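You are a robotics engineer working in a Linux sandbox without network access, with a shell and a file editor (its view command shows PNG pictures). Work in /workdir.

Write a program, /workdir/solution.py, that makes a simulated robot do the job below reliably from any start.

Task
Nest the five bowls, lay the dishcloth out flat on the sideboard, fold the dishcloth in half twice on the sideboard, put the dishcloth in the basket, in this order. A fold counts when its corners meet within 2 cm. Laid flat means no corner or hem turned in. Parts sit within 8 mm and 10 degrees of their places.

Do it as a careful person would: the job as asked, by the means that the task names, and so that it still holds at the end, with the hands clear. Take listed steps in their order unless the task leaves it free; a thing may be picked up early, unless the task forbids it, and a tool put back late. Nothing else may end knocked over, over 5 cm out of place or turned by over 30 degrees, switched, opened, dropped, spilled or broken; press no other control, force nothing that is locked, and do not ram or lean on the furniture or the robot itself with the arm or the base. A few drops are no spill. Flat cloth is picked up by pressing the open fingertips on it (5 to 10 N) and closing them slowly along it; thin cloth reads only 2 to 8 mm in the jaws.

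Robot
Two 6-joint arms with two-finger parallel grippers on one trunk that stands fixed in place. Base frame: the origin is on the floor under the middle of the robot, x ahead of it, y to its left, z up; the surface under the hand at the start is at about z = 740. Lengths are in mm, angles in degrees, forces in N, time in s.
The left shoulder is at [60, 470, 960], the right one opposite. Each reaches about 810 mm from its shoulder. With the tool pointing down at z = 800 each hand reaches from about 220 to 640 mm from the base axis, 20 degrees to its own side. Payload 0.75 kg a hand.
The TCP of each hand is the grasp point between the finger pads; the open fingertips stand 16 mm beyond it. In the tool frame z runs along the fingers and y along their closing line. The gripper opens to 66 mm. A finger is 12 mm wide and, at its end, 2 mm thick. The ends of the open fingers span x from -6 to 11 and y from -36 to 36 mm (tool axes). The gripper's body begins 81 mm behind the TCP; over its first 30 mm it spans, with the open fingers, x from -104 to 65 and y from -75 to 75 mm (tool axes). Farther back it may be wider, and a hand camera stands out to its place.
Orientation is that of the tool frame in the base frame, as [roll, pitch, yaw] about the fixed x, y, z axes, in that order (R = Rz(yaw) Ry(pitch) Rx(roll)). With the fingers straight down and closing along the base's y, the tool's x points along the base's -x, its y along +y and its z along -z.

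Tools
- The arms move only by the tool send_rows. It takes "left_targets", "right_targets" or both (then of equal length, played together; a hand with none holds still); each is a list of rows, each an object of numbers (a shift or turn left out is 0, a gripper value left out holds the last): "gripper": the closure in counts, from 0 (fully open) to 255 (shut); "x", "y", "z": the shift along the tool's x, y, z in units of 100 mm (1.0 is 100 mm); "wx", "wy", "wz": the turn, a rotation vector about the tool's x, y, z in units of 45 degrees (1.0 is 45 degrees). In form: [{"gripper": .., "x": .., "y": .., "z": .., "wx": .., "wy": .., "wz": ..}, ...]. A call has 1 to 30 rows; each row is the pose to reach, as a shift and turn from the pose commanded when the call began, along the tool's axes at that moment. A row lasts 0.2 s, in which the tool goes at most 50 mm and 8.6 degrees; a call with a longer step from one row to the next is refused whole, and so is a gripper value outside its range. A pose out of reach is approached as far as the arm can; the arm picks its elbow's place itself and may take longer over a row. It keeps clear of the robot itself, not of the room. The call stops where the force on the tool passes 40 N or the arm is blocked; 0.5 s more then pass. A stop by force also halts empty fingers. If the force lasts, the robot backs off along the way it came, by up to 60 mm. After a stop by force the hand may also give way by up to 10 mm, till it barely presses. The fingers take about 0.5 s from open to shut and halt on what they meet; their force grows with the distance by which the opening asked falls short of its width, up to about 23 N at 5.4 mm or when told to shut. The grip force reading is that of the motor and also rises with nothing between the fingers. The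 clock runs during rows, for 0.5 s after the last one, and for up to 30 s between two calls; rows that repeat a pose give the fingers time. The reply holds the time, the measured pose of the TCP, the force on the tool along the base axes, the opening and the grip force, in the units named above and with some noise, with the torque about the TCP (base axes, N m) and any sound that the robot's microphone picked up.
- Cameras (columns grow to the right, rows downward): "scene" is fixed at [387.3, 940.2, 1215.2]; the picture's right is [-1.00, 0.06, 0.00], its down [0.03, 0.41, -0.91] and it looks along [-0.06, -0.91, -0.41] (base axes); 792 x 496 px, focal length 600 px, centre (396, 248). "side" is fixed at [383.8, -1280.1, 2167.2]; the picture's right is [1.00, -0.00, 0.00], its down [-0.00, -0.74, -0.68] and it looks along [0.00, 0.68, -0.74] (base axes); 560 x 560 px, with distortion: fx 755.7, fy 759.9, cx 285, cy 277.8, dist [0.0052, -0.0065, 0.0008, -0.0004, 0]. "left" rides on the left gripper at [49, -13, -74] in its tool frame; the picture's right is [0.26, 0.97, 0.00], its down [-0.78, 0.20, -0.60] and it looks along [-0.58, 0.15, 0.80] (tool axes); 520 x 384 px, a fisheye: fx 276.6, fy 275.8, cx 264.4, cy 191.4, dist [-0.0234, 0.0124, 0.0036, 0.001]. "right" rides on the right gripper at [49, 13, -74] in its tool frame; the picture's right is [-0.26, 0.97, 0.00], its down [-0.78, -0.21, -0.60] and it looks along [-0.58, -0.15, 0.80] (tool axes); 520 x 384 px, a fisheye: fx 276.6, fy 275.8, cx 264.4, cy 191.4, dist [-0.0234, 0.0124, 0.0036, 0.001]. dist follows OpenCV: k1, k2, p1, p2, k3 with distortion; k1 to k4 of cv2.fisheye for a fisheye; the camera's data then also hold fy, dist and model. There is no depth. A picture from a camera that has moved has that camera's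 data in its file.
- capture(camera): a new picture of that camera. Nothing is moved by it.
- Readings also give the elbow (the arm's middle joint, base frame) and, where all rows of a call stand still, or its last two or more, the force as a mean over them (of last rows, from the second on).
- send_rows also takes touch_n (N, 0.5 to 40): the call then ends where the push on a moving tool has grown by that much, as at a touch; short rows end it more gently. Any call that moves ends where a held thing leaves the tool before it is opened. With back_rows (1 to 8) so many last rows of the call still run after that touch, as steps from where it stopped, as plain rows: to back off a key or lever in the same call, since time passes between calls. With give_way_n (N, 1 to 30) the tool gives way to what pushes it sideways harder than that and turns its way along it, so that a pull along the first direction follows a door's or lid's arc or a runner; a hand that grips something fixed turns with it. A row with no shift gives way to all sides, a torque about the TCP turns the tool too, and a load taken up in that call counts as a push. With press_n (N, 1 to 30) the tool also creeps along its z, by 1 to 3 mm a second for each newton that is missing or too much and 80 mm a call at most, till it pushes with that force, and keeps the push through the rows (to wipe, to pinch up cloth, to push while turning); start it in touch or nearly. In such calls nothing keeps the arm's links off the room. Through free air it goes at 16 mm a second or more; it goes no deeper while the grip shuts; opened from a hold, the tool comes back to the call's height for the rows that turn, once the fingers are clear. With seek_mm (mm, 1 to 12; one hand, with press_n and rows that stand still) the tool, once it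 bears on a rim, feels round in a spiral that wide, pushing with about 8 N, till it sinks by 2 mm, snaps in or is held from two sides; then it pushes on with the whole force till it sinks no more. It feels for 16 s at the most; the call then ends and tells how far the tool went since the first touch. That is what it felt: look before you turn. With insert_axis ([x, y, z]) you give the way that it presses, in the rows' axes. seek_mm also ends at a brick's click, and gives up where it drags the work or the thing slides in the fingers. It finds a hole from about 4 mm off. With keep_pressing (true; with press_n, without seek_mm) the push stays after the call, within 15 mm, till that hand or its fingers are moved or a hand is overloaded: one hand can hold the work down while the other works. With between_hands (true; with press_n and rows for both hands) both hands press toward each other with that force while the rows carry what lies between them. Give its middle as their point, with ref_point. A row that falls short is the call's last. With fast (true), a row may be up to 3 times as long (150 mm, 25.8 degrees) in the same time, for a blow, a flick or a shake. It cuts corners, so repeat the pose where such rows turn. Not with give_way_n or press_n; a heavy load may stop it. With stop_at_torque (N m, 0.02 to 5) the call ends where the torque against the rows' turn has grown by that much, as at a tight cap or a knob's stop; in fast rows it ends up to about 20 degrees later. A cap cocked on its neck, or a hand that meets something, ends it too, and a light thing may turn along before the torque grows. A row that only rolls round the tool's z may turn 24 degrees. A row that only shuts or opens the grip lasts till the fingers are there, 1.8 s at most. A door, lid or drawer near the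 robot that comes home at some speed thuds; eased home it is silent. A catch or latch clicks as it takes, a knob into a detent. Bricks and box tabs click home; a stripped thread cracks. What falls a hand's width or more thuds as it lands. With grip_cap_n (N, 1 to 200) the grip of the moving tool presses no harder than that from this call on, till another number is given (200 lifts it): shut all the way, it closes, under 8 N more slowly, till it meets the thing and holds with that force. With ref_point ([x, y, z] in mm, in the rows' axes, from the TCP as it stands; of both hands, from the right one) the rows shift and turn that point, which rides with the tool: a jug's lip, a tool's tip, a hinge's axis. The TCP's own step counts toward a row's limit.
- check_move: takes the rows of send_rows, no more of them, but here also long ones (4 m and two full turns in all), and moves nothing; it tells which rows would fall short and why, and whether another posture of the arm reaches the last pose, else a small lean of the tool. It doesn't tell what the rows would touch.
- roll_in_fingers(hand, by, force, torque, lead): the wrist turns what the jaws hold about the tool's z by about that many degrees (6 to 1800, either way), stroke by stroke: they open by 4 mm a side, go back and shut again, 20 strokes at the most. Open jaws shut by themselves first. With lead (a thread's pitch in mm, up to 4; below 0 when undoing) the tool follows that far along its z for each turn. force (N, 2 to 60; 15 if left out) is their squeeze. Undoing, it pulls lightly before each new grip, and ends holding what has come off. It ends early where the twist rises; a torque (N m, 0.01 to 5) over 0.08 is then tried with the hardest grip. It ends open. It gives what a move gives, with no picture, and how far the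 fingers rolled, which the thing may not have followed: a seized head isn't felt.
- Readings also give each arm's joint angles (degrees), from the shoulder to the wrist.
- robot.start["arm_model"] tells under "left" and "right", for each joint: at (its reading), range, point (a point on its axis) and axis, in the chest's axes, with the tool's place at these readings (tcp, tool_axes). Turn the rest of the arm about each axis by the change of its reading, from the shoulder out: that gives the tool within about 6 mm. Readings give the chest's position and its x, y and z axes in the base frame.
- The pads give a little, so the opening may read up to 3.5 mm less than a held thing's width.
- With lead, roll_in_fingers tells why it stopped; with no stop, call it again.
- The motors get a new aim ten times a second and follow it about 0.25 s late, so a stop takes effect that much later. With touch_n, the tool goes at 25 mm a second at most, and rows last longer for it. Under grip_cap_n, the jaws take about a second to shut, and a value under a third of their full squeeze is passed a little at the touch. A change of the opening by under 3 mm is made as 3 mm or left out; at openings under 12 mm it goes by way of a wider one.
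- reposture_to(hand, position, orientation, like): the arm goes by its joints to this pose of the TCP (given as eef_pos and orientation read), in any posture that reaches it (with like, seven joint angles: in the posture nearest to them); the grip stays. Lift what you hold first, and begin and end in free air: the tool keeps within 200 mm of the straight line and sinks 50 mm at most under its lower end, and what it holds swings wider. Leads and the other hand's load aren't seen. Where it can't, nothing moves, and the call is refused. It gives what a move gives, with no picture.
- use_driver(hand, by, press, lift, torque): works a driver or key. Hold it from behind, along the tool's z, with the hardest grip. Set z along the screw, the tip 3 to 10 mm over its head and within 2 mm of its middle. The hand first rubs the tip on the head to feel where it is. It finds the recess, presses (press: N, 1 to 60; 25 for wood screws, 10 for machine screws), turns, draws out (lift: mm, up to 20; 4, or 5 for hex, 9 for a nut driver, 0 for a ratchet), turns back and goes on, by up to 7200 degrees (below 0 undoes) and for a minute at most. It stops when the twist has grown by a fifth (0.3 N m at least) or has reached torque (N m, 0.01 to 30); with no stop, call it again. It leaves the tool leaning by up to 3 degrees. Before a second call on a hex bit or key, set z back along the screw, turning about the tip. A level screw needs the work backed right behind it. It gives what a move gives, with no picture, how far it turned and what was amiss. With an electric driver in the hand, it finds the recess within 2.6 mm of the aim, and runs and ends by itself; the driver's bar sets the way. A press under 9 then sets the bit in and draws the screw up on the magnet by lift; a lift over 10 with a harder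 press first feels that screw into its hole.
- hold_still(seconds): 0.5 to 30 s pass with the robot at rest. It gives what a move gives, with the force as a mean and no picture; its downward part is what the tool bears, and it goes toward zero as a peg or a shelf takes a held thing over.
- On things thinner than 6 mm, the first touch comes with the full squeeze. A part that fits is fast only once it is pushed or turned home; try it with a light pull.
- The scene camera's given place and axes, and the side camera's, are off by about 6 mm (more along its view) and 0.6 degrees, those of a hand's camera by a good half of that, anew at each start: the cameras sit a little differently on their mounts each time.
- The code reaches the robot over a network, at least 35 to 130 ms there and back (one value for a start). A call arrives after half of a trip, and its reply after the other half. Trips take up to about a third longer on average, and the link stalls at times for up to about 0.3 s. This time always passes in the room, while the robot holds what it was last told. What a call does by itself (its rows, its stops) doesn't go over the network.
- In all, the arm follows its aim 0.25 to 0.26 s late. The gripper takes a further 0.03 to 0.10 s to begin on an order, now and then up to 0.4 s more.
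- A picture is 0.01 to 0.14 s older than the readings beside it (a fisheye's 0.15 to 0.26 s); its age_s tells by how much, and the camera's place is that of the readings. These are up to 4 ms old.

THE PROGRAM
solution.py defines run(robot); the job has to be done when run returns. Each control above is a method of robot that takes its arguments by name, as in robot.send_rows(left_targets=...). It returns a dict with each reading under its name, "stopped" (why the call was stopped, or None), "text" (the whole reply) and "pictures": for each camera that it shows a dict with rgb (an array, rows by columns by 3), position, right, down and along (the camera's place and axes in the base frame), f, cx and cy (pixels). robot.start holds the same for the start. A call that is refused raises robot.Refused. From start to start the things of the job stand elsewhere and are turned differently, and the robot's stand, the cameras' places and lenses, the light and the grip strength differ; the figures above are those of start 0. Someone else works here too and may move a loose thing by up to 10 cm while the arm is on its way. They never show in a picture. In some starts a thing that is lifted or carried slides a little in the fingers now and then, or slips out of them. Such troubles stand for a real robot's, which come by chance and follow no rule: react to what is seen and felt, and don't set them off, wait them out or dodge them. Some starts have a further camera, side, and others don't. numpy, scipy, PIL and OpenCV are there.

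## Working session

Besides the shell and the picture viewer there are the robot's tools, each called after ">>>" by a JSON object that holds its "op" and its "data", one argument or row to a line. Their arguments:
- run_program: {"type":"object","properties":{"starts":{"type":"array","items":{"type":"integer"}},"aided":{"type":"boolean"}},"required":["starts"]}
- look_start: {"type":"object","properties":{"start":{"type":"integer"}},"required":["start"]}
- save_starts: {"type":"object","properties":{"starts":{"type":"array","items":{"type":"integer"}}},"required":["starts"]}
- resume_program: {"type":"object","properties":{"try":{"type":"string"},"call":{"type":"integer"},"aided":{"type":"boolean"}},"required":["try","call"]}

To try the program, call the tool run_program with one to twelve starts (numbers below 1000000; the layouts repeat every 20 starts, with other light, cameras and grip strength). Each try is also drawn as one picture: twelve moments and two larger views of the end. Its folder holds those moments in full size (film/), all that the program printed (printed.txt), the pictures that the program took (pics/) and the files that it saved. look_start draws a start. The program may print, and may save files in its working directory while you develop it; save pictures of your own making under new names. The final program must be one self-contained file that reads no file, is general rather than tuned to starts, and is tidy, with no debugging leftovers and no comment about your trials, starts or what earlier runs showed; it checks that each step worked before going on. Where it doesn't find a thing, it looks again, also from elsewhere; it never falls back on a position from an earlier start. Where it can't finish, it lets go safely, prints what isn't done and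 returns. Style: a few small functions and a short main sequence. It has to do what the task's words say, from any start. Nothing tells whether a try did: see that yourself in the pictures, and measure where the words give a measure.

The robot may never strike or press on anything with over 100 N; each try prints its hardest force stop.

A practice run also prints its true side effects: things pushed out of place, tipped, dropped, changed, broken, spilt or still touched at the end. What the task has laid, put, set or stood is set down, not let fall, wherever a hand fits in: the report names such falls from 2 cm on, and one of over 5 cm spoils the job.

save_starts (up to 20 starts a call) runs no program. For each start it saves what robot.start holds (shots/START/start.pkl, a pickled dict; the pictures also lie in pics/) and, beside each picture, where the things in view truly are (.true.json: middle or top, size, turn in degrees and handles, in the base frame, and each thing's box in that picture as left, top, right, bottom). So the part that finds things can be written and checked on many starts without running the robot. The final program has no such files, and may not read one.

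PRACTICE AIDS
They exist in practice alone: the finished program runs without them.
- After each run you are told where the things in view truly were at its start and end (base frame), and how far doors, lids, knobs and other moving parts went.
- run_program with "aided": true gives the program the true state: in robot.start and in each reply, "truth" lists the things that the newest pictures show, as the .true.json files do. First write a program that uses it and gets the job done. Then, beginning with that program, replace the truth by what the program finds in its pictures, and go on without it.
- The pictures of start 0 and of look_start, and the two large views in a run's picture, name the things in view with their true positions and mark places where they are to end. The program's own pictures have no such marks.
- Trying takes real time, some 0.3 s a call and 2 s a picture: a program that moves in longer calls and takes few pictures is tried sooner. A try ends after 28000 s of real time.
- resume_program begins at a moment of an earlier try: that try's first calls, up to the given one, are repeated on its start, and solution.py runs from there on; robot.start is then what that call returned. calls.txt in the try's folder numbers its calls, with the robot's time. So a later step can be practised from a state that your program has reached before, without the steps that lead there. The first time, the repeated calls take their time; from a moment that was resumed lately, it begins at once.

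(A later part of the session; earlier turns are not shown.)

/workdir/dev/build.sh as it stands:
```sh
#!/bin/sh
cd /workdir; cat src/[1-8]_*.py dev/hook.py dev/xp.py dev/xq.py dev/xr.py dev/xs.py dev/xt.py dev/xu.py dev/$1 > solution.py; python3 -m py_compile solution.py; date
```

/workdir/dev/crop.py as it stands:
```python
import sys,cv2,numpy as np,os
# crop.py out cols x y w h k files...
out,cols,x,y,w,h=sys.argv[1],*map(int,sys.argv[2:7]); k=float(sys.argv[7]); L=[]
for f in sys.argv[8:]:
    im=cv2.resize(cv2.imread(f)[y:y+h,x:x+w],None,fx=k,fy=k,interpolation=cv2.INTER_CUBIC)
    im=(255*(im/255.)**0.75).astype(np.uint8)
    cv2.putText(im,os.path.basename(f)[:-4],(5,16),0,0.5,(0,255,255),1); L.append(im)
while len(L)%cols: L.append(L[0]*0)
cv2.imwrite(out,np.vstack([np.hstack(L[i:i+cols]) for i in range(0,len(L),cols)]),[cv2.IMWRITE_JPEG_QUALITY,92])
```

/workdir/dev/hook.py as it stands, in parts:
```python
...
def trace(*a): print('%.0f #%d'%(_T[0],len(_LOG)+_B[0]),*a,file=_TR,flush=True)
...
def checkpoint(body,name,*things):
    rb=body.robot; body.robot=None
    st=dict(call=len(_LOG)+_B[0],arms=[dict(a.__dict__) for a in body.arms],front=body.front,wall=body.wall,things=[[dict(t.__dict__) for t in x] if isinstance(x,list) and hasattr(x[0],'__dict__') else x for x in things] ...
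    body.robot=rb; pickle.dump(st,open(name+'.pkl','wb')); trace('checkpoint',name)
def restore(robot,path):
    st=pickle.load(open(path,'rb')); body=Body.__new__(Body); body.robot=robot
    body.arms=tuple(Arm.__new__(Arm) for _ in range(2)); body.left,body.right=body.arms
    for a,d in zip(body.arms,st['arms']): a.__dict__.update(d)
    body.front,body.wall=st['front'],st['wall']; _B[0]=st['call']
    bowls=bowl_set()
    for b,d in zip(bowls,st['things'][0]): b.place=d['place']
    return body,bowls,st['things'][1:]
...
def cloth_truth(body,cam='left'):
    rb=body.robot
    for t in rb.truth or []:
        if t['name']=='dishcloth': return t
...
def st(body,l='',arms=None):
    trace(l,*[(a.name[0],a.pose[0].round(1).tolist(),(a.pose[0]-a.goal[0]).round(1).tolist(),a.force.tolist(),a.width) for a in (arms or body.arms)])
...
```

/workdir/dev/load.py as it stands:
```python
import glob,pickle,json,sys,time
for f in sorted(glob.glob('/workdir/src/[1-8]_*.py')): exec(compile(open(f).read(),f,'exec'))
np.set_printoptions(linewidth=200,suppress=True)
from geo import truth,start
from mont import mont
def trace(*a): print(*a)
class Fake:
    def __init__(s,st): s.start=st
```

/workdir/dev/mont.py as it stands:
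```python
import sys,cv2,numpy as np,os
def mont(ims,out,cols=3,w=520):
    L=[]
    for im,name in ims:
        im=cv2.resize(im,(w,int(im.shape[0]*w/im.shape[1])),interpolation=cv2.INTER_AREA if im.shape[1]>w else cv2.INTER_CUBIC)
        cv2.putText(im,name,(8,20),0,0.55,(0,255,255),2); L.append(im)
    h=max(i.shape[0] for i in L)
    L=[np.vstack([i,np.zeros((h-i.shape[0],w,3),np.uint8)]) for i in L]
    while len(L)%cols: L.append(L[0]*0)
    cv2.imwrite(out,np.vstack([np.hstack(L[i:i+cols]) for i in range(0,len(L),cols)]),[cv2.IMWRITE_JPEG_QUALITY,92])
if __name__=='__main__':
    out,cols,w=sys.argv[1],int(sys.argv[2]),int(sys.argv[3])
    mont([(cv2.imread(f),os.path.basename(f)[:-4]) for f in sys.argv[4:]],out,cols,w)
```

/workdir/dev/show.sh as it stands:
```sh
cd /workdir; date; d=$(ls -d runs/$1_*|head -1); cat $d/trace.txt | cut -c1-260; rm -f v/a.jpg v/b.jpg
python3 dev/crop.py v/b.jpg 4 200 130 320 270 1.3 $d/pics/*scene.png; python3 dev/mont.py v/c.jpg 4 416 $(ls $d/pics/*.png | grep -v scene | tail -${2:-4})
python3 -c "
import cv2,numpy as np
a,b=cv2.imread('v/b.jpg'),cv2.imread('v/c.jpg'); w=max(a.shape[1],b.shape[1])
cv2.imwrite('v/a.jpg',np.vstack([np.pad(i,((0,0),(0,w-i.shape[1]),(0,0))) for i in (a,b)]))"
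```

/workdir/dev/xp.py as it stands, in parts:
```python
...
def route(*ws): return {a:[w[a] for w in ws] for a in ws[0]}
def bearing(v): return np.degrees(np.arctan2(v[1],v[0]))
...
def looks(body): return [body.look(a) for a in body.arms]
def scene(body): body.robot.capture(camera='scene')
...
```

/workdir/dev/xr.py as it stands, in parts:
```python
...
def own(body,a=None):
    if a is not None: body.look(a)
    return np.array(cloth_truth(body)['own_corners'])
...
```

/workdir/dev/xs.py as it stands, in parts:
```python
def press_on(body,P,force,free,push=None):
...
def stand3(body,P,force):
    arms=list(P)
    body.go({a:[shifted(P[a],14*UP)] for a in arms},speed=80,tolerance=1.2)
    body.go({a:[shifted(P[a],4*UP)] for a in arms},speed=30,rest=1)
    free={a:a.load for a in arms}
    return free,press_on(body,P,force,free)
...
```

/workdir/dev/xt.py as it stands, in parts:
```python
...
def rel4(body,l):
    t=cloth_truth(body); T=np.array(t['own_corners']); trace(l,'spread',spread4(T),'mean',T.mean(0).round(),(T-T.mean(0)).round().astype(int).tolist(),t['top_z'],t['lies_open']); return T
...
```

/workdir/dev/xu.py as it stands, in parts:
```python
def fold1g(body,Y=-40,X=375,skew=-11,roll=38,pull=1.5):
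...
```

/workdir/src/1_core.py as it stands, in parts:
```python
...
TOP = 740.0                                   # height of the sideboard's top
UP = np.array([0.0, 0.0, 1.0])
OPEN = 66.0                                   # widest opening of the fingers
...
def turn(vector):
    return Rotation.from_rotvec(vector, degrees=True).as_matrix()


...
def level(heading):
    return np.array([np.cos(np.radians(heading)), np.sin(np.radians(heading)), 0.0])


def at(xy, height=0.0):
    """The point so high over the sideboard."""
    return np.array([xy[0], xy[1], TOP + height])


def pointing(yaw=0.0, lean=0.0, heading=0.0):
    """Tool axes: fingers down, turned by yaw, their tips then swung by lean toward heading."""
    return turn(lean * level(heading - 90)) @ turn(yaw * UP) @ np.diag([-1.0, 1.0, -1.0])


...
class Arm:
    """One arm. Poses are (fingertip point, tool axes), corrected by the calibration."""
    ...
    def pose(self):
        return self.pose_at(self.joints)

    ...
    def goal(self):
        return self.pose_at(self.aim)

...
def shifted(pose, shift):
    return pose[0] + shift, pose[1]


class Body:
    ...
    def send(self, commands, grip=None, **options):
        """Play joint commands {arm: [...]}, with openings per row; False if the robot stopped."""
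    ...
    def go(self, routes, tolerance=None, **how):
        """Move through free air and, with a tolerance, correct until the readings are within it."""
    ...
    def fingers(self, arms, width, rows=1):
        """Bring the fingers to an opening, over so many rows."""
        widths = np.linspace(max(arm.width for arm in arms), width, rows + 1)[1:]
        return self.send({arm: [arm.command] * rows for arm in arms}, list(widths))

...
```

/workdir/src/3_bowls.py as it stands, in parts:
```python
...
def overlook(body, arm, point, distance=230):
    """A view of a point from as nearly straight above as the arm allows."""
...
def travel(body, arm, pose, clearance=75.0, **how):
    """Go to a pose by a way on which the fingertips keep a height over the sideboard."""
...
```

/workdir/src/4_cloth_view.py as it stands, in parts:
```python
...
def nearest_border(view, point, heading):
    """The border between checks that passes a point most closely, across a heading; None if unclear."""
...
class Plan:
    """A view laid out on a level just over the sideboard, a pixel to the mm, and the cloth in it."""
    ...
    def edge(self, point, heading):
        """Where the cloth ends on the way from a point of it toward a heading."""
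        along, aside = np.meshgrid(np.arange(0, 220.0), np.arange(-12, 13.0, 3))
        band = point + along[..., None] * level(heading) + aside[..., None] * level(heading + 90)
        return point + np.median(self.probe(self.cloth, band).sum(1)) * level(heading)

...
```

View /workdir/v/a.jpg

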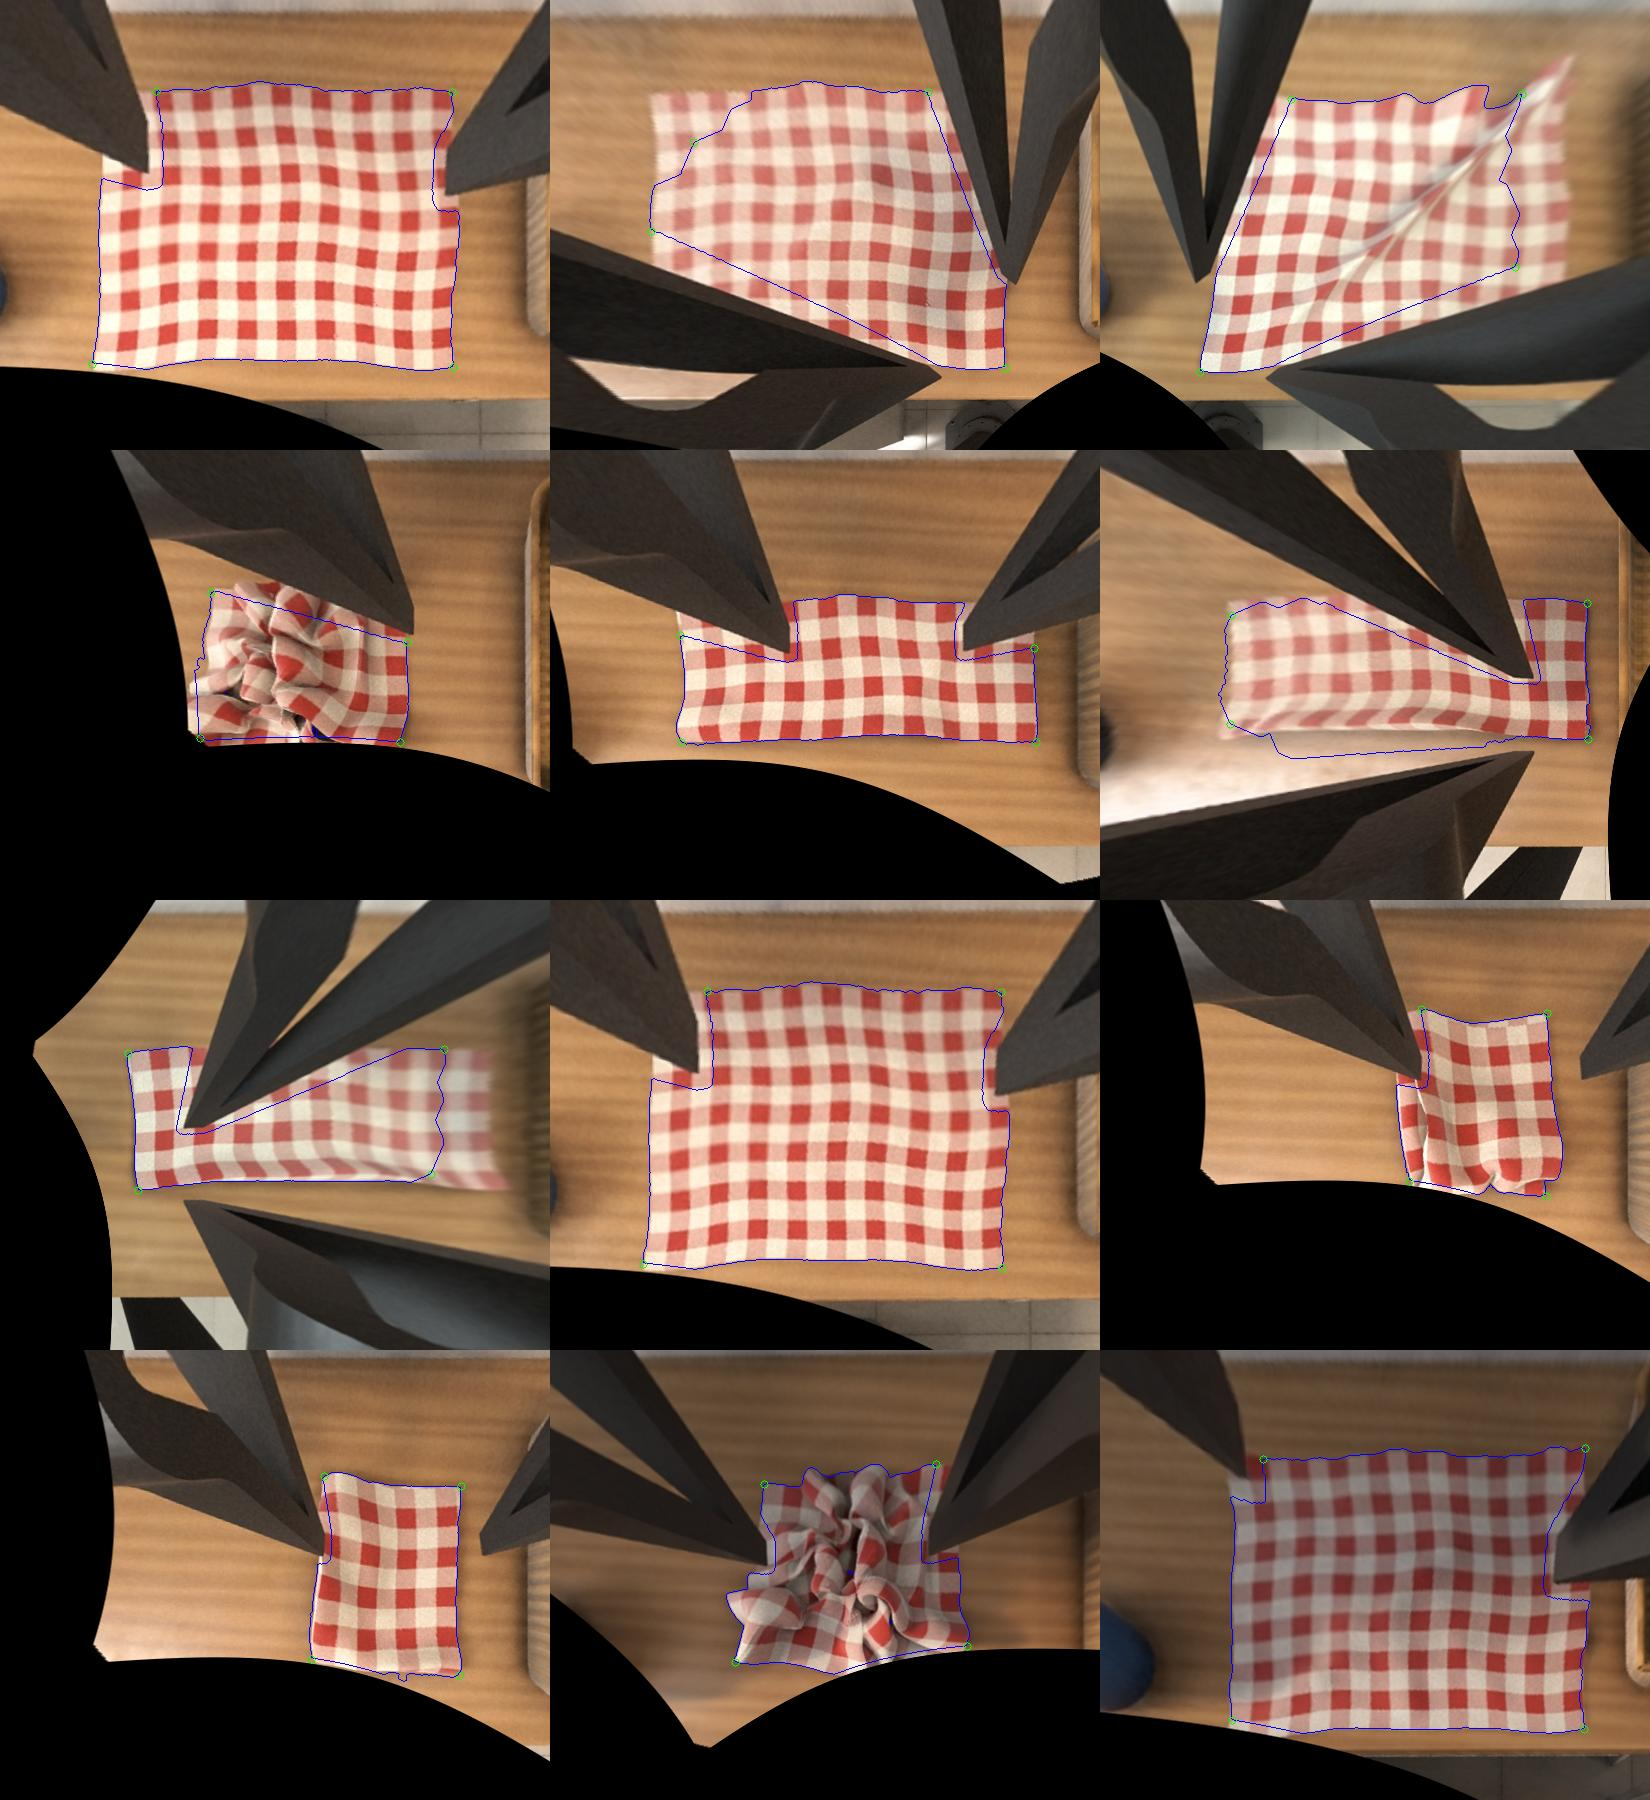

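```bash
cd /workdir && cat >> dev/xu.py <<'E'
def rise(body,P,h):
    arms=list(P); z0={a:a.pose[0][2] for a in arms}; up={a:h for a in arms}; G={a:(at(a.goal[0],z0[a]-TOP),a.goal[1]) for a in arms}; log=[]
    for k in range(6):
        body.go({a:[shifted(G[a],up[a]*UP)] for a in arms},speed=30,rest=1)
        got={a:a.pose[0][2]-z0[a] for a in arms}; log.append([round(g,1) for g in got.values()])
        if min(got.values())>h-1.5: break
        for a in arms:
            if got[a]<=h-1.5: up[a]+=h-got[a]
    trace('rise',str(log).replace('np.float64',''))
def gather2(body,P,force=5,stop=33,step=8,hover=4):
    arms=list(P); free,push=stand3(body,P,force); T0=own(body)
    def note(l):
        D=own(body)-T0; trace(l,[a.width for a in arms],D[:,:2].round().tolist(),[float(round(a.load-free[a],1)) for a in arms])
    for k in range(3):
        w=max(a.width for a in arms); ws=list(np.linspace(w,stop,max(1,int(round((w-stop)/step)))+1)[1:])
        ok=body.send({a:[a.command]*len(ws) for a in arms},ws); note('closed')
        if ok or max(a.width for a in arms)<stop+4: break
        press_on(body,P,force,free)
    looks(body); rise(body,P,hover); st(body,'hover',arms); note('risen')
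    for k in range(3):
        ws=list(np.arange(max(a.width for a in arms)-step,11,-step))+[0,0]
        if body.send({a:[a.command]*len(ws) for a in arms},ws): break
    note('shut'); looks(body)
def take2h(body,nest,vr=22,vl=112,**how):
    L,R=arms=body.arms
    T=own(body,R); m=T.mean(0); n=bearing(T[0]+T[3]-T[1]-T[2])-90; c=at(m-62*level(n),4)
    travel(body,L,(at((330,260),130),pointing(0)))
    view=overlook(body,R,c,220); hem=Plan(view,body,nest).edge(c,n); P={}
    for a,v,lean in ((R,vr,3),(L,vl,33)):
        p=hem-v*level(n); q=nearest_border(view,p,n+90); trace('border',p.round(),None if q is None else (q-p).round(1))
        P[a]=((p if q is None else q)+level(n)*5+UP*5.5*np.sin(np.radians(lean)),pointing(n,lean,n))
    travel(body,R,shifted(P[R],30*UP),clearance=60,width=OPEN)
    travel(body,L,shifted(P[L],np.array([0,130,40.])),clearance=60,width=OPEN)
    body.go({L:[shifted(P[L],30*UP)]},speed=90)
    gather2(body,P,**how); scene(body)
    return P
def lay2h(body,P,X=435,Y=-10,pull=1.5,roll=24):
    L,R=arms=body.arms
    c0=(P[L][0]+P[R][0])[:2]/2; n=bearing(P[R][0]-P[L][0]); w=np.linalg.norm((P[R][0]-P[L][0])[:2])/2+pull; trace('w',w,n)
    def pair(c,h,ang,ll,lr,roll=0):
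        d=w*level(ang)[:2]; spin=turn([0,roll,0]); c=np.array(c,float)
        return {R:(at(c+d,h),spin@pointing(ang,-lr,ang)),L:(at(c-d,h),spin@pointing(ang,ll,ang))}
    body.go(route(pair(c0,30,n,33,-3),pair(c0-[10,0],100,n,33,-3),pair(c0-[20,0],195,n-10,33,0)),speed=70,rest=3); rel4(body,'up'); st(body); scene(body)
    def both(x,h,roll=0): return pair((x,Y),h,-90,25,22,roll)
    body.go(route(pair((370,-35),195,-45,30,10),pair((320,-20),195,-70,28,20),both(232,195)),speed=80,rest=5); rel4(body,'hang'); st(body); scene(body)
    body.go(route(both(232,125),both(290,75,15)),speed=60,rest=0); rel4(body,'edge'); scene(body)
    body.go(route(both(340,35,roll),both(X-15,14,roll),both(X,11,roll)),speed=60,rest=2); rel4(body,'low'); st(body); scene(body)
    body.fingers(arms,18)
    body.go({a:[shifted(a.goal,-45*a.goal[1][:,2])] for a in arms},speed=60,rest=0); rel4(body,'released')
    travel(body,L,(at((330,300),150),pointing(0))); overlook(body,R,at((X-70,Y)),260); scene(body); trace(cloth_truth(body)['corners'])
E
cat > dev/m35.py <<'E'
def main(robot):
    body,BOWLS,_=restore(robot,'/workdir/runs/036_start18/flat.pkl')
    fold1g(body,-48,345,roll=30,pull=2); checkpoint(body,'fold1',BOWLS)
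    P=take2h(body,BOWLS[0].place); checkpoint(body,'taken',BOWLS,{a.name:p for a,p in P.items()})
    lay2h(body,P)
    checkpoint(body,'fold2',BOWLS)
E
sh dev/build.sh m35.py
```

```text
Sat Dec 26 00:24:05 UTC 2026
```

>>> {"op": "resume_program", "data": {
  "try": "036_start18",
  "call": 199,
  "aided": true
}}

```text
start 18: the program ran to its end; ended at 386 s after 57 calls; force stops 0; side effects: none; picture: runs/065_start18/film.png
truly, at the start (base frame, mm): blue prep bowl middle [361.0, 168.0, 765.0], turned -100.0 degrees; green prep bowl middle [542.0, 362.0, 763.0], turned -95.0 degrees; yellow prep bowl middle [396.0, 384.0, 761.0], turned -90.0 degrees; orange prep bowl middle [585.0, 124.0, 759.0], turned -90.0 degrees; red prep bowl middle [557.0, 233.0, 757.0], turned -62.0 degrees; dishcloth middle [417.0, -27.0, 753.0], its own corners [[337.0, 77.0, 741.0], [332.0, -116.0, 741.0], [520.0, -131.0, 751.0], [513.0, 61.0, 741.0]], 40% lying open; sideboard top [448.0, -30.0, 740.0], turned 90.0 degrees; cloth basket top [440.0, -355.0, 744.0], turned -90.0 degrees; basket middle [440.0, -355.0, 762.0], turned -90.0 degrees
truly, at the end (base frame, mm): blue prep bowl middle [361.0, 317.0, 765.0], turned -99.0 degrees; green prep bowl middle [361.0, 319.0, 767.0], turned -89.0 degrees; yellow prep bowl middle [359.0, 320.0, 769.0], turned -88.0 degrees; orange prep bowl middle [357.0, 318.0, 771.0], turned -164.0 degrees; red prep bowl middle [358.0, 317.0, 773.0], turned -56.0 degrees; dishcloth middle [366.0, 1.0, 746.0], its own corners [[277.0, -63.0, 743.0], [280.0, -60.0, 744.0], [286.0, -75.0, 746.0], [290.0, -63.0, 741.0]], 27% lying open; sideboard top [448.0, -30.0, 740.0], turned 90.0 degrees; cloth basket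 top [440.0, -357.0, 744.0], turned -90.0 degrees; basket middle [440.0, -357.0, 762.0], turned -90.0 degrees
```

```bash
cd /workdir && sh dev/show.sh 065 5
```

```text
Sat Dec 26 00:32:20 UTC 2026
301 #205 stand 0 [([-0.8, -1.2, 1.4], [-1.4, -0.7, 19.6], np.float64(0.1)), ([-0.7, -0.2, 0.4], [0.7, -0.7, 17.2], np.float64(-0.11))]
309 #206 shut ('l', [417.7, 161.4, 743.3], [-1.1, -0.6, -2.0], [0.6, -0.8, 16.2], 2.9) ('r', [421.2, -158.8, 744.3], [-0.4, -0.3, -1.0], [-1.2, -1.4, 19.9], 2.6)
309 #206 CLOTH shut ([[305, 172, 745], [311, -189, 741], [539, -175, 741], [528, 185, 741]], 755.0, 0.86)
309 #206 [[223.0, 13.0, -4.0], [228.0, 14.0, 0.0]]
315 #208 CLOTH hang ([[502, 125, 765], [496, -232, 766], [506, -227, 761], [510, 128, 764]], 897.0, 0.08)
315 #208 [[8.0, 3.0, -1.0], [10.0, 5.0, -5.0]]
315 #208 hang ('l', [494.6, 111.8, 886.6], [-0.4, -2.5, 1.6], [-7.6, 6.2, -0.7], 2.8) ('r', [495.2, -209.2, 884.0], [0.2, 1.1, -1.0], [-4.7, -1.0, -0.7], 2.5)
320 #210 CLOTH low ([[466, 127, 741], [460, -232, 741], [469, -228, 743], [468, 131, 743]], 761.0, 0.51)
320 #210 [[2.0, 4.0, 2.0], [9.0, 4.0, 2.0]]
320 #210  ('l', [346.7, 109.5, 752.1], [1.7, -4.7, 3.1], [0.7, -2.2, 2.9], 2.8) ('r', [346.9, -208.0, 751.8], [1.9, 2.2, 2.8], [1.2, -0.2, 4.1], 2.6)
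325 #217 CLOTH released ([[466, 126, 741], [453, -234, 741], [466, -230, 743], [468, 130, 743]], 761.0, 0.53)
325 #217 [[2.0, 4.0, 2.0], [13.0, 4.0, 2.0]] [[333.0, 121.0, 748.0], [333.0, -226.0, 748.0], [466.0, -230.0, 743.0], [468.0, 130.0, 743.0]]
325 #217 checkpoint fold1
333 #221 border [459. -52. 744.] [0.1 6.7 0. ]
333 #221 border [369. -50. 744.] [-0.  -0.1  0. ]
350 #234 press 2 [([0.7, -1.4, 0.2], np.float64(8.5), np.float64(7.5), np.float64(0.1)), ([1.7, -1.3, 1.0], np.float64(4.8), np.float64(5.3), np.float64(-0.05))]
353 #235 closed [31.2, 31.9] [[7.0, -12.0], [3.0, 17.0], [3.0, 18.0], [12.0, -21.0]] [14.8, 5.5]
355 #238 rise [[(3.7), (3.2)]]
355 #238 hover ('r', [464.9, -47.9, 747.8], [0.7, -2.6, -0.3], [10.1, 11.1, -2.8], 33.8) ('l', [374.1, -49.9, 751.3], [0.1, 0.3, -0.8], [5.2, -12.3, -4.4], 31.4)
355 #238 risen [33.8, 31.4] [[8.0, -12.0], [3.0, 16.0], [3.0, 17.0], [12.0, -21.0]] [-0.4, 0.5]
357 #239 shut [2.9, 2.0] [[7.0, -13.0], [7.0, 23.0], [7.0, 23.0], [9.0, -24.0]] [-2.4, 2.6]
357 #242 checkpoint taken
357 #242 w 46.62864766949869 3.133797135881689
362 #243 up spread 25.8 mean [453. -61. 774.] [[6, 5, -4], [-10, 1, -3], [-2, -15, 2], [7, 9, 5]] 953.0 0.08
362 #243  ('l', [355.1, -41.5, 935.5], [2.3, 0.7, 0.5], [3.1, -7.3, -0.6], 2.0) ('r', [445.1, -52.5, 938.1], [-0.2, 0.9, 3.1], [-6.1, -7.1, -2.1], 2.8)
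367 #245 hang spread 25.5 mean [224. -64. 785.] [[6, -1, -6], [0, 8, -2], [-16, -3, 2], [10, -4, 7]] 962.0 0.09
367 #245  ('l', [234.2, 33.5, 944.4], [2.2, -3.1, 9.4], [3.5, -8.2, 0.3], 2.0) ('r', [233.0, -56.5, 940.1], [1.0, 0.1, 5.1], [4.1, 9.1, -0.8], 2.8)
370 #247 edge spread 38.8 mean [244. -44. 677.] [[8, 6, -6], [-10, 3, -4], [-15, -15, 0], [17, 5, 9]] 841.0 0.14
375 #249 low spread 16.3 mean [283. -65. 744.] [[-6, 2, 0], [-3, 5, 0], [3, -10, 2], [7, 2, -2]] 775.0 0.25
375 #249  ('l', [438.1, 33.9, 757.9], [3.1, -2.7, 6.9], [-8.7, 4.6, 2.5], 2.0) ('r', [437.2, -54.3, 756.8], [2.2, 2.3, 5.8], [-10.4, -5.9, 1.9], 2.8)
377 #252 released spread 16.3 mean [283. -65. 744.] [[-6, 2, 0], [-3, 5, 0], [3, -10, 2], [7, 2, -2]] 772.0 0.27
385 #256 [[275.0, 62.0, 747.0], [286.0, -75.0, 746.0], [459.0, -73.0, 748.0], [441.0, 66.0, 751.0]]
385 #256 checkpoint fold2
```

View /workdir/v/a.jpg

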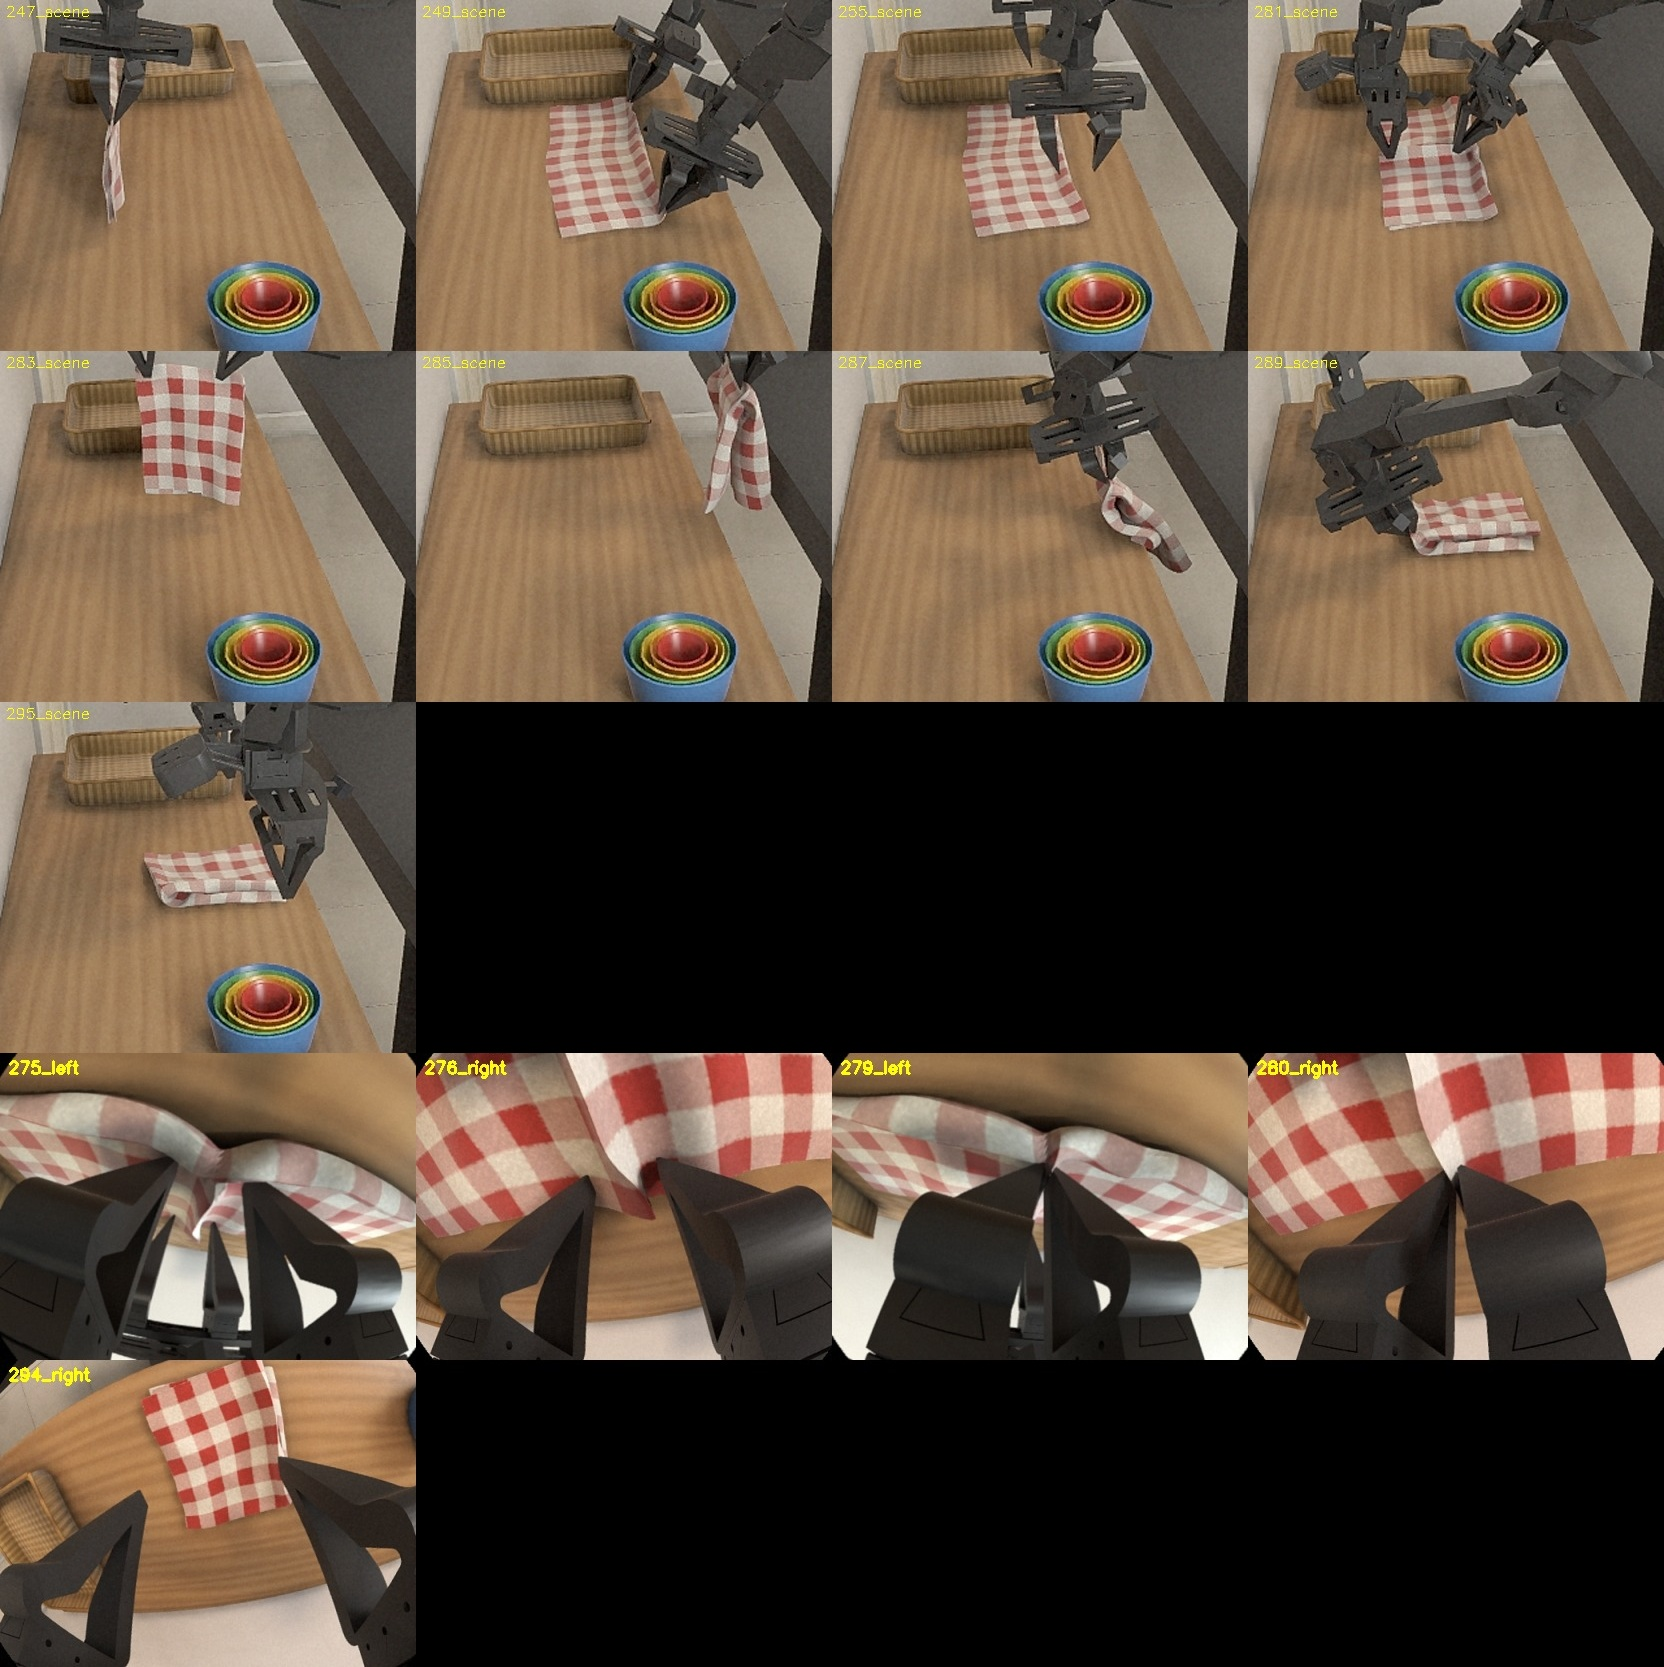

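```bash
cd /workdir/dev; cat > e6.py <<'E'
from load import *
C=pickle.load(open('/workdir/runs/065_start18/cmd.pkl','rb'))
for name in ('left',):
  for n,a,cmd,aim,j,F,M,J in C:
    if a!=name: continue
    tau=(np.degrees(J[:3]).T@F+1000*(J[3:]/3).T@M)/1000
    print(n,'cmd-j',(cmd-j).round(2),'tau',tau.round(2),'res',(cmd-j+Arm.GIVE*tau).round(2),'aim-j',(aim-j).round(1))
E
python3 e6.py
```

```text
202 cmd-j [ 0.16 -0.29 -0.34  0.2   0.01 -0.25] tau [-0.26 -0.33  0.43 -0.15  0.47  0.  ] res [ 0.08 -0.4  -0.25  0.12  0.08 -0.25] aim-j [-0.1  0.2 -0.2  0.2  0.1 -0.3]
203 cmd-j [ 0.16 -0.51  0.16  0.08 -0.5   0.2 ] tau [-0.42 -0.7  -0.02 -0.14  0.31  0.  ] res [ 0.02 -0.76  0.15  0.01 -0.46  0.21] aim-j [-0.1 -0.1  0.3  0.1 -0.5  0.2]
204 cmd-j [ 0.1  -0.47  0.13  0.13 -0.4   0.01] tau [-0.27 -0.83 -0.04 -0.11  0.32 -0.02] res [ 0.01 -0.77  0.12  0.08 -0.36 -0.01] aim-j [-0.1 -0.   0.3  0.2 -0.4 -0. ]
205 cmd-j [ 0.1   0.96  0.39  0.03 -0.03  0.09] tau [ 0.07 -8.41 -4.54  0.18 -0.43 -0.06] res [ 0.13 -2.07 -0.52  0.12 -0.09  0.04] aim-j [-0.1 -0.3  0.1  0.2  0.   0.1]
206 cmd-j [ 0.04  0.96  0.41  0.02 -0.08 -0.36] tau [ 0.06 -7.84 -4.19  0.37 -0.3   0.05] res [ 0.06 -1.86 -0.43  0.2  -0.13 -0.33] aim-j [-0.2 -0.3  0.1  0.1 -0.1 -0.4]
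207 cmd-j [-0.06 -2.8  -0.43 -0.41  0.11  0.59] tau [0.17 2.1  1.39 0.01 0.05 0.01] res [-0.01 -2.05 -0.15 -0.41  0.11  0.6 ] aim-j [-0.3 -0.5  0.5 -0.1 -0.2  0.3]
208 cmd-j [-0.01 -0.83  0.14 -0.24 -0.6   0.42] tau [0.09 0.84 2.69 0.06 1.81 0.01] res [ 0.02 -0.53  0.67 -0.21 -0.32  0.43] aim-j [-0.2 -0.4  1.   0.  -0.9  0.2]
210 cmd-j [ 0.19 -0.36  0.4  -0.37  0.08  0.29] tau [ 0.26 -1.67 -1.57 -0.21 -0.11  0.01] res [ 0.27 -0.96  0.09 -0.47  0.06  0.3 ] aim-j [-0.   0.1  0.6 -0.1  0.1  0. ]
212 cmd-j [ 0.08 -0.41  0.33 -0.72  0.05  0.45] tau [-0.31 -0.46 -0.01 -0.08  0.08 -0.07] res [-0.02 -0.57  0.33 -0.76  0.06  0.4 ] aim-j [-0.1  0.   0.5 -0.5  0.1  0.2]
213 cmd-j [ 0.08 -2.23  0.4  -0.26 -0.05 -0.07] tau [ 0.76  0.93 -1.3  -0.12 -1.04 -0.02] res [ 0.33 -1.9   0.14 -0.32 -0.21 -0.08] aim-j [-0.1  0.1  0.6 -0.2 -0.3 -0.1]
214 cmd-j [-0.24 -0.39 -0.51  0.44  0.02 -0.49] tau [ 0.53  0.6   2.64 -0.    1.4  -0.02] res [-0.07 -0.17  0.02  0.44  0.23 -0.5 ] aim-j [-0.2  0.1  0.4  0.5 -0.3 -0.5]
219 cmd-j [-0.09 -2.01  0.21 -0.2   0.26  0.24] tau [ 0.45  0.13 -1.87  0.25 -1.36  0.02] res [ 0.06 -1.97 -0.16 -0.07  0.06  0.25] aim-j [-0.1  0.3  0.4  0.1 -0.  -0. ]
223 cmd-j [ 0.22 -0.47 -0.62 -0.25  0.09  0.14] tau [-0.98 -0.21  1.29  0.14  1.06  0.05] res [-0.11 -0.54 -0.36 -0.18  0.25  0.18] aim-j [-0.  -0.  -0.4  0.   0.1 -0.1]
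224 cmd-j [ 0.07 -0.44 -0.98  0.06  0.17 -0.48] tau [-1.08  0.9   3.11  0.31  2.36 -0.03] res [-0.28 -0.12 -0.36  0.22  0.52 -0.5 ] aim-j [-0.2  0.  -0.1  0.1 -0.1 -0.5]
225 cmd-j [-0.01 -0.54 -0.61 -0.16 -0.36  0.09] tau [-1.27 -0.24  1.73  0.08  1.84  0.01] res [-0.43 -0.62 -0.27 -0.12 -0.09  0.1 ] aim-j [-0.2 -0.1  0.3  0.1 -0.3 -0.2]
226 cmd-j [-0.17 -0.62  0.17 -0.08 -0.3  -0.06] tau [-0.11 -1.3  -0.84 -0.32 -0.06 -0.01] res [-0.21 -1.09  0.   -0.24 -0.3  -0.07] aim-j [ 0.1 -0.2  0.1 -0.2  0.1  0.1]
227 cmd-j [-0.12 -2.65 -0.68 -0.17  0.35 -0.17] tau [ 1.16  0.67 -2.15 -0.03 -2.18  0.07] res [ 0.26 -2.41 -1.11 -0.19  0.02 -0.11] aim-j [ 0.1 -0.1 -0.8  0.2  0.7 -0. ]
228 cmd-j [-0.06 -2.7  -1.3   0.24  0.32 -0.39] tau [-0.27  3.    2.12  0.42  0.45 -0.03] res [-0.15 -1.62 -0.88  0.45  0.39 -0.41] aim-j [-0.2 -0.   0.1  0.2 -0.4 -0.2]
230 cmd-j [-0.14 -2.75 -0.6   0.09  0.41 -0.35] tau [ 1.41  0.48 -1.74 -0.07 -1.85 -0.04] res [ 0.32 -2.58 -0.95  0.05  0.14 -0.38] aim-j [ 0.2  0.  -0.3  0.   0.7 -0. ]
231 cmd-j [-0.07 -0.4  -0.94 -0.48  0.1   0.38] tau [-1.2   0.38  2.54  0.26  2.24  0.01] res [-0.47 -0.27 -0.43 -0.35  0.43  0.38] aim-j [ 0.2  0.5  0.  -0.3  0.4  0.4]
232 cmd-j [-0.08 -0.3  -0.32 -0.4  -0.21  0.18] tau [-0.74 -0.63  1.44  0.12  1.61  0.02] res [-0.32 -0.53 -0.03 -0.33  0.03  0.19] aim-j [ 0.2 -0.1  0.5 -0.4  0.   0.2]
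233 cmd-j [ 0.1   0.26 -0.44  0.25  0.35 -0.35] tau [-1.14 -3.5  -0.04 -0.32  1.48  0.08] res [-0.28 -1.   -0.45  0.09  0.57 -0.29] aim-j [ 0.2 -0.   0.2 -0.1  0.3 -0. ]
234 cmd-j [ 0.09  0.24 -0.4   0.24  0.33 -0.34] tau [-1.26 -2.51  0.42 -0.24  1.49  0.06] res [-0.32 -0.66 -0.32  0.12  0.55 -0.3 ] aim-j [ 0.2 -0.   0.2 -0.1  0.2 -0. ]
235 cmd-j [ 0.05  0.15 -0.24  0.34  0.16 -0.4 ] tau [-0.99 -2.93 -0.58 -0.47  0.86 -0.  ] res [-0.28 -0.91 -0.36  0.11  0.28 -0.4 ] aim-j [ 0.1 -0.1  0.4  0.   0.1 -0.1]
238 cmd-j [ 0.08 -2.79 -0.32 -0.38  0.19 -0.09] tau [ 1.03  0.1  -2.57 -0.24 -2.38 -0.04] res [ 0.42 -2.75 -0.83 -0.5  -0.17 -0.12] aim-j [ 0.1 -0.  -0.  -0.4  0.1  0.2]
239 cmd-j [ 0.07 -2.76 -0.29 -0.3   0.11  0.31] tau [ 0.98 -1.14 -2.25 -0.35 -1.58 -0.06] res [ 0.39 -3.17 -0.74 -0.47 -0.13  0.26] aim-j [ 0.1  0.   0.  -0.4  0.   0.6]
243 cmd-j [-0.05 -2.92  0.07 -0.01 -0.11 -0.39] tau [ 0.53  0.08 -1.62 -0.17 -1.66  0.04] res [ 0.12 -2.89 -0.25 -0.1  -0.36 -0.36] aim-j [ 0.3 -0.1  0.3 -0.1 -0.2 -0.1]
245 cmd-j [ 0.1  -2.24  0.56 -0.15 -0.22 -0.1 ] tau [-0.15 -0.31 -2.83  0.18 -1.8  -0.02] res [ 0.06 -2.35 -0.   -0.06 -0.5  -0.11] aim-j [ 0.2  0.5  0.8 -0.2 -0.3  0.2]
247 cmd-j [-0.31 -0.5  -0.12  0.67 -0.16 -0.7 ] tau [ 1.08 -0.11  1.89 -0.19  1.24 -0.04] res [ 0.05 -0.54  0.26  0.58  0.03 -0.73] aim-j [-0.   0.4  0.9  0.6 -0.2 -0.4]
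249 cmd-j [-0.32 -0.36 -0.6  -0.21  0.17 -0.12] tau [1.94 0.29 1.86 0.17 1.88 0.01] res [ 0.32 -0.25 -0.23 -0.13  0.46 -0.11] aim-j [-0.   0.5  0.4 -0.   0.1 -0. ]
251 cmd-j [-0.26 -0.27 -0.76  0.34  0.32 -0.07] tau [ 1.3   0.66  1.91 -0.05  1.68 -0.01] res [ 0.17 -0.03 -0.38  0.31  0.57 -0.08] aim-j [ 0.   0.6  0.2  0.5  0.2 -0. ]
252 cmd-j [-0.22 -3.15  0.07  0.29  0.03 -0.24] tau [-0.64  1.14 -0.51 -0.13 -1.35  0.01] res [-0.43 -2.73 -0.03  0.23 -0.17 -0.23] aim-j [ 0.1 -0.4  1.   0.5 -0.  -0.2]
253 cmd-j [ 0.18 -1.94  0.34 -0.05  0.1   0.33] tau [ 0.12 -0.3  -2.68  0.1  -1.63 -0.02] res [ 0.22 -2.05 -0.19  0.   -0.14  0.31] aim-j [0.5 0.8 0.6 0.1 0.  0.4]
```

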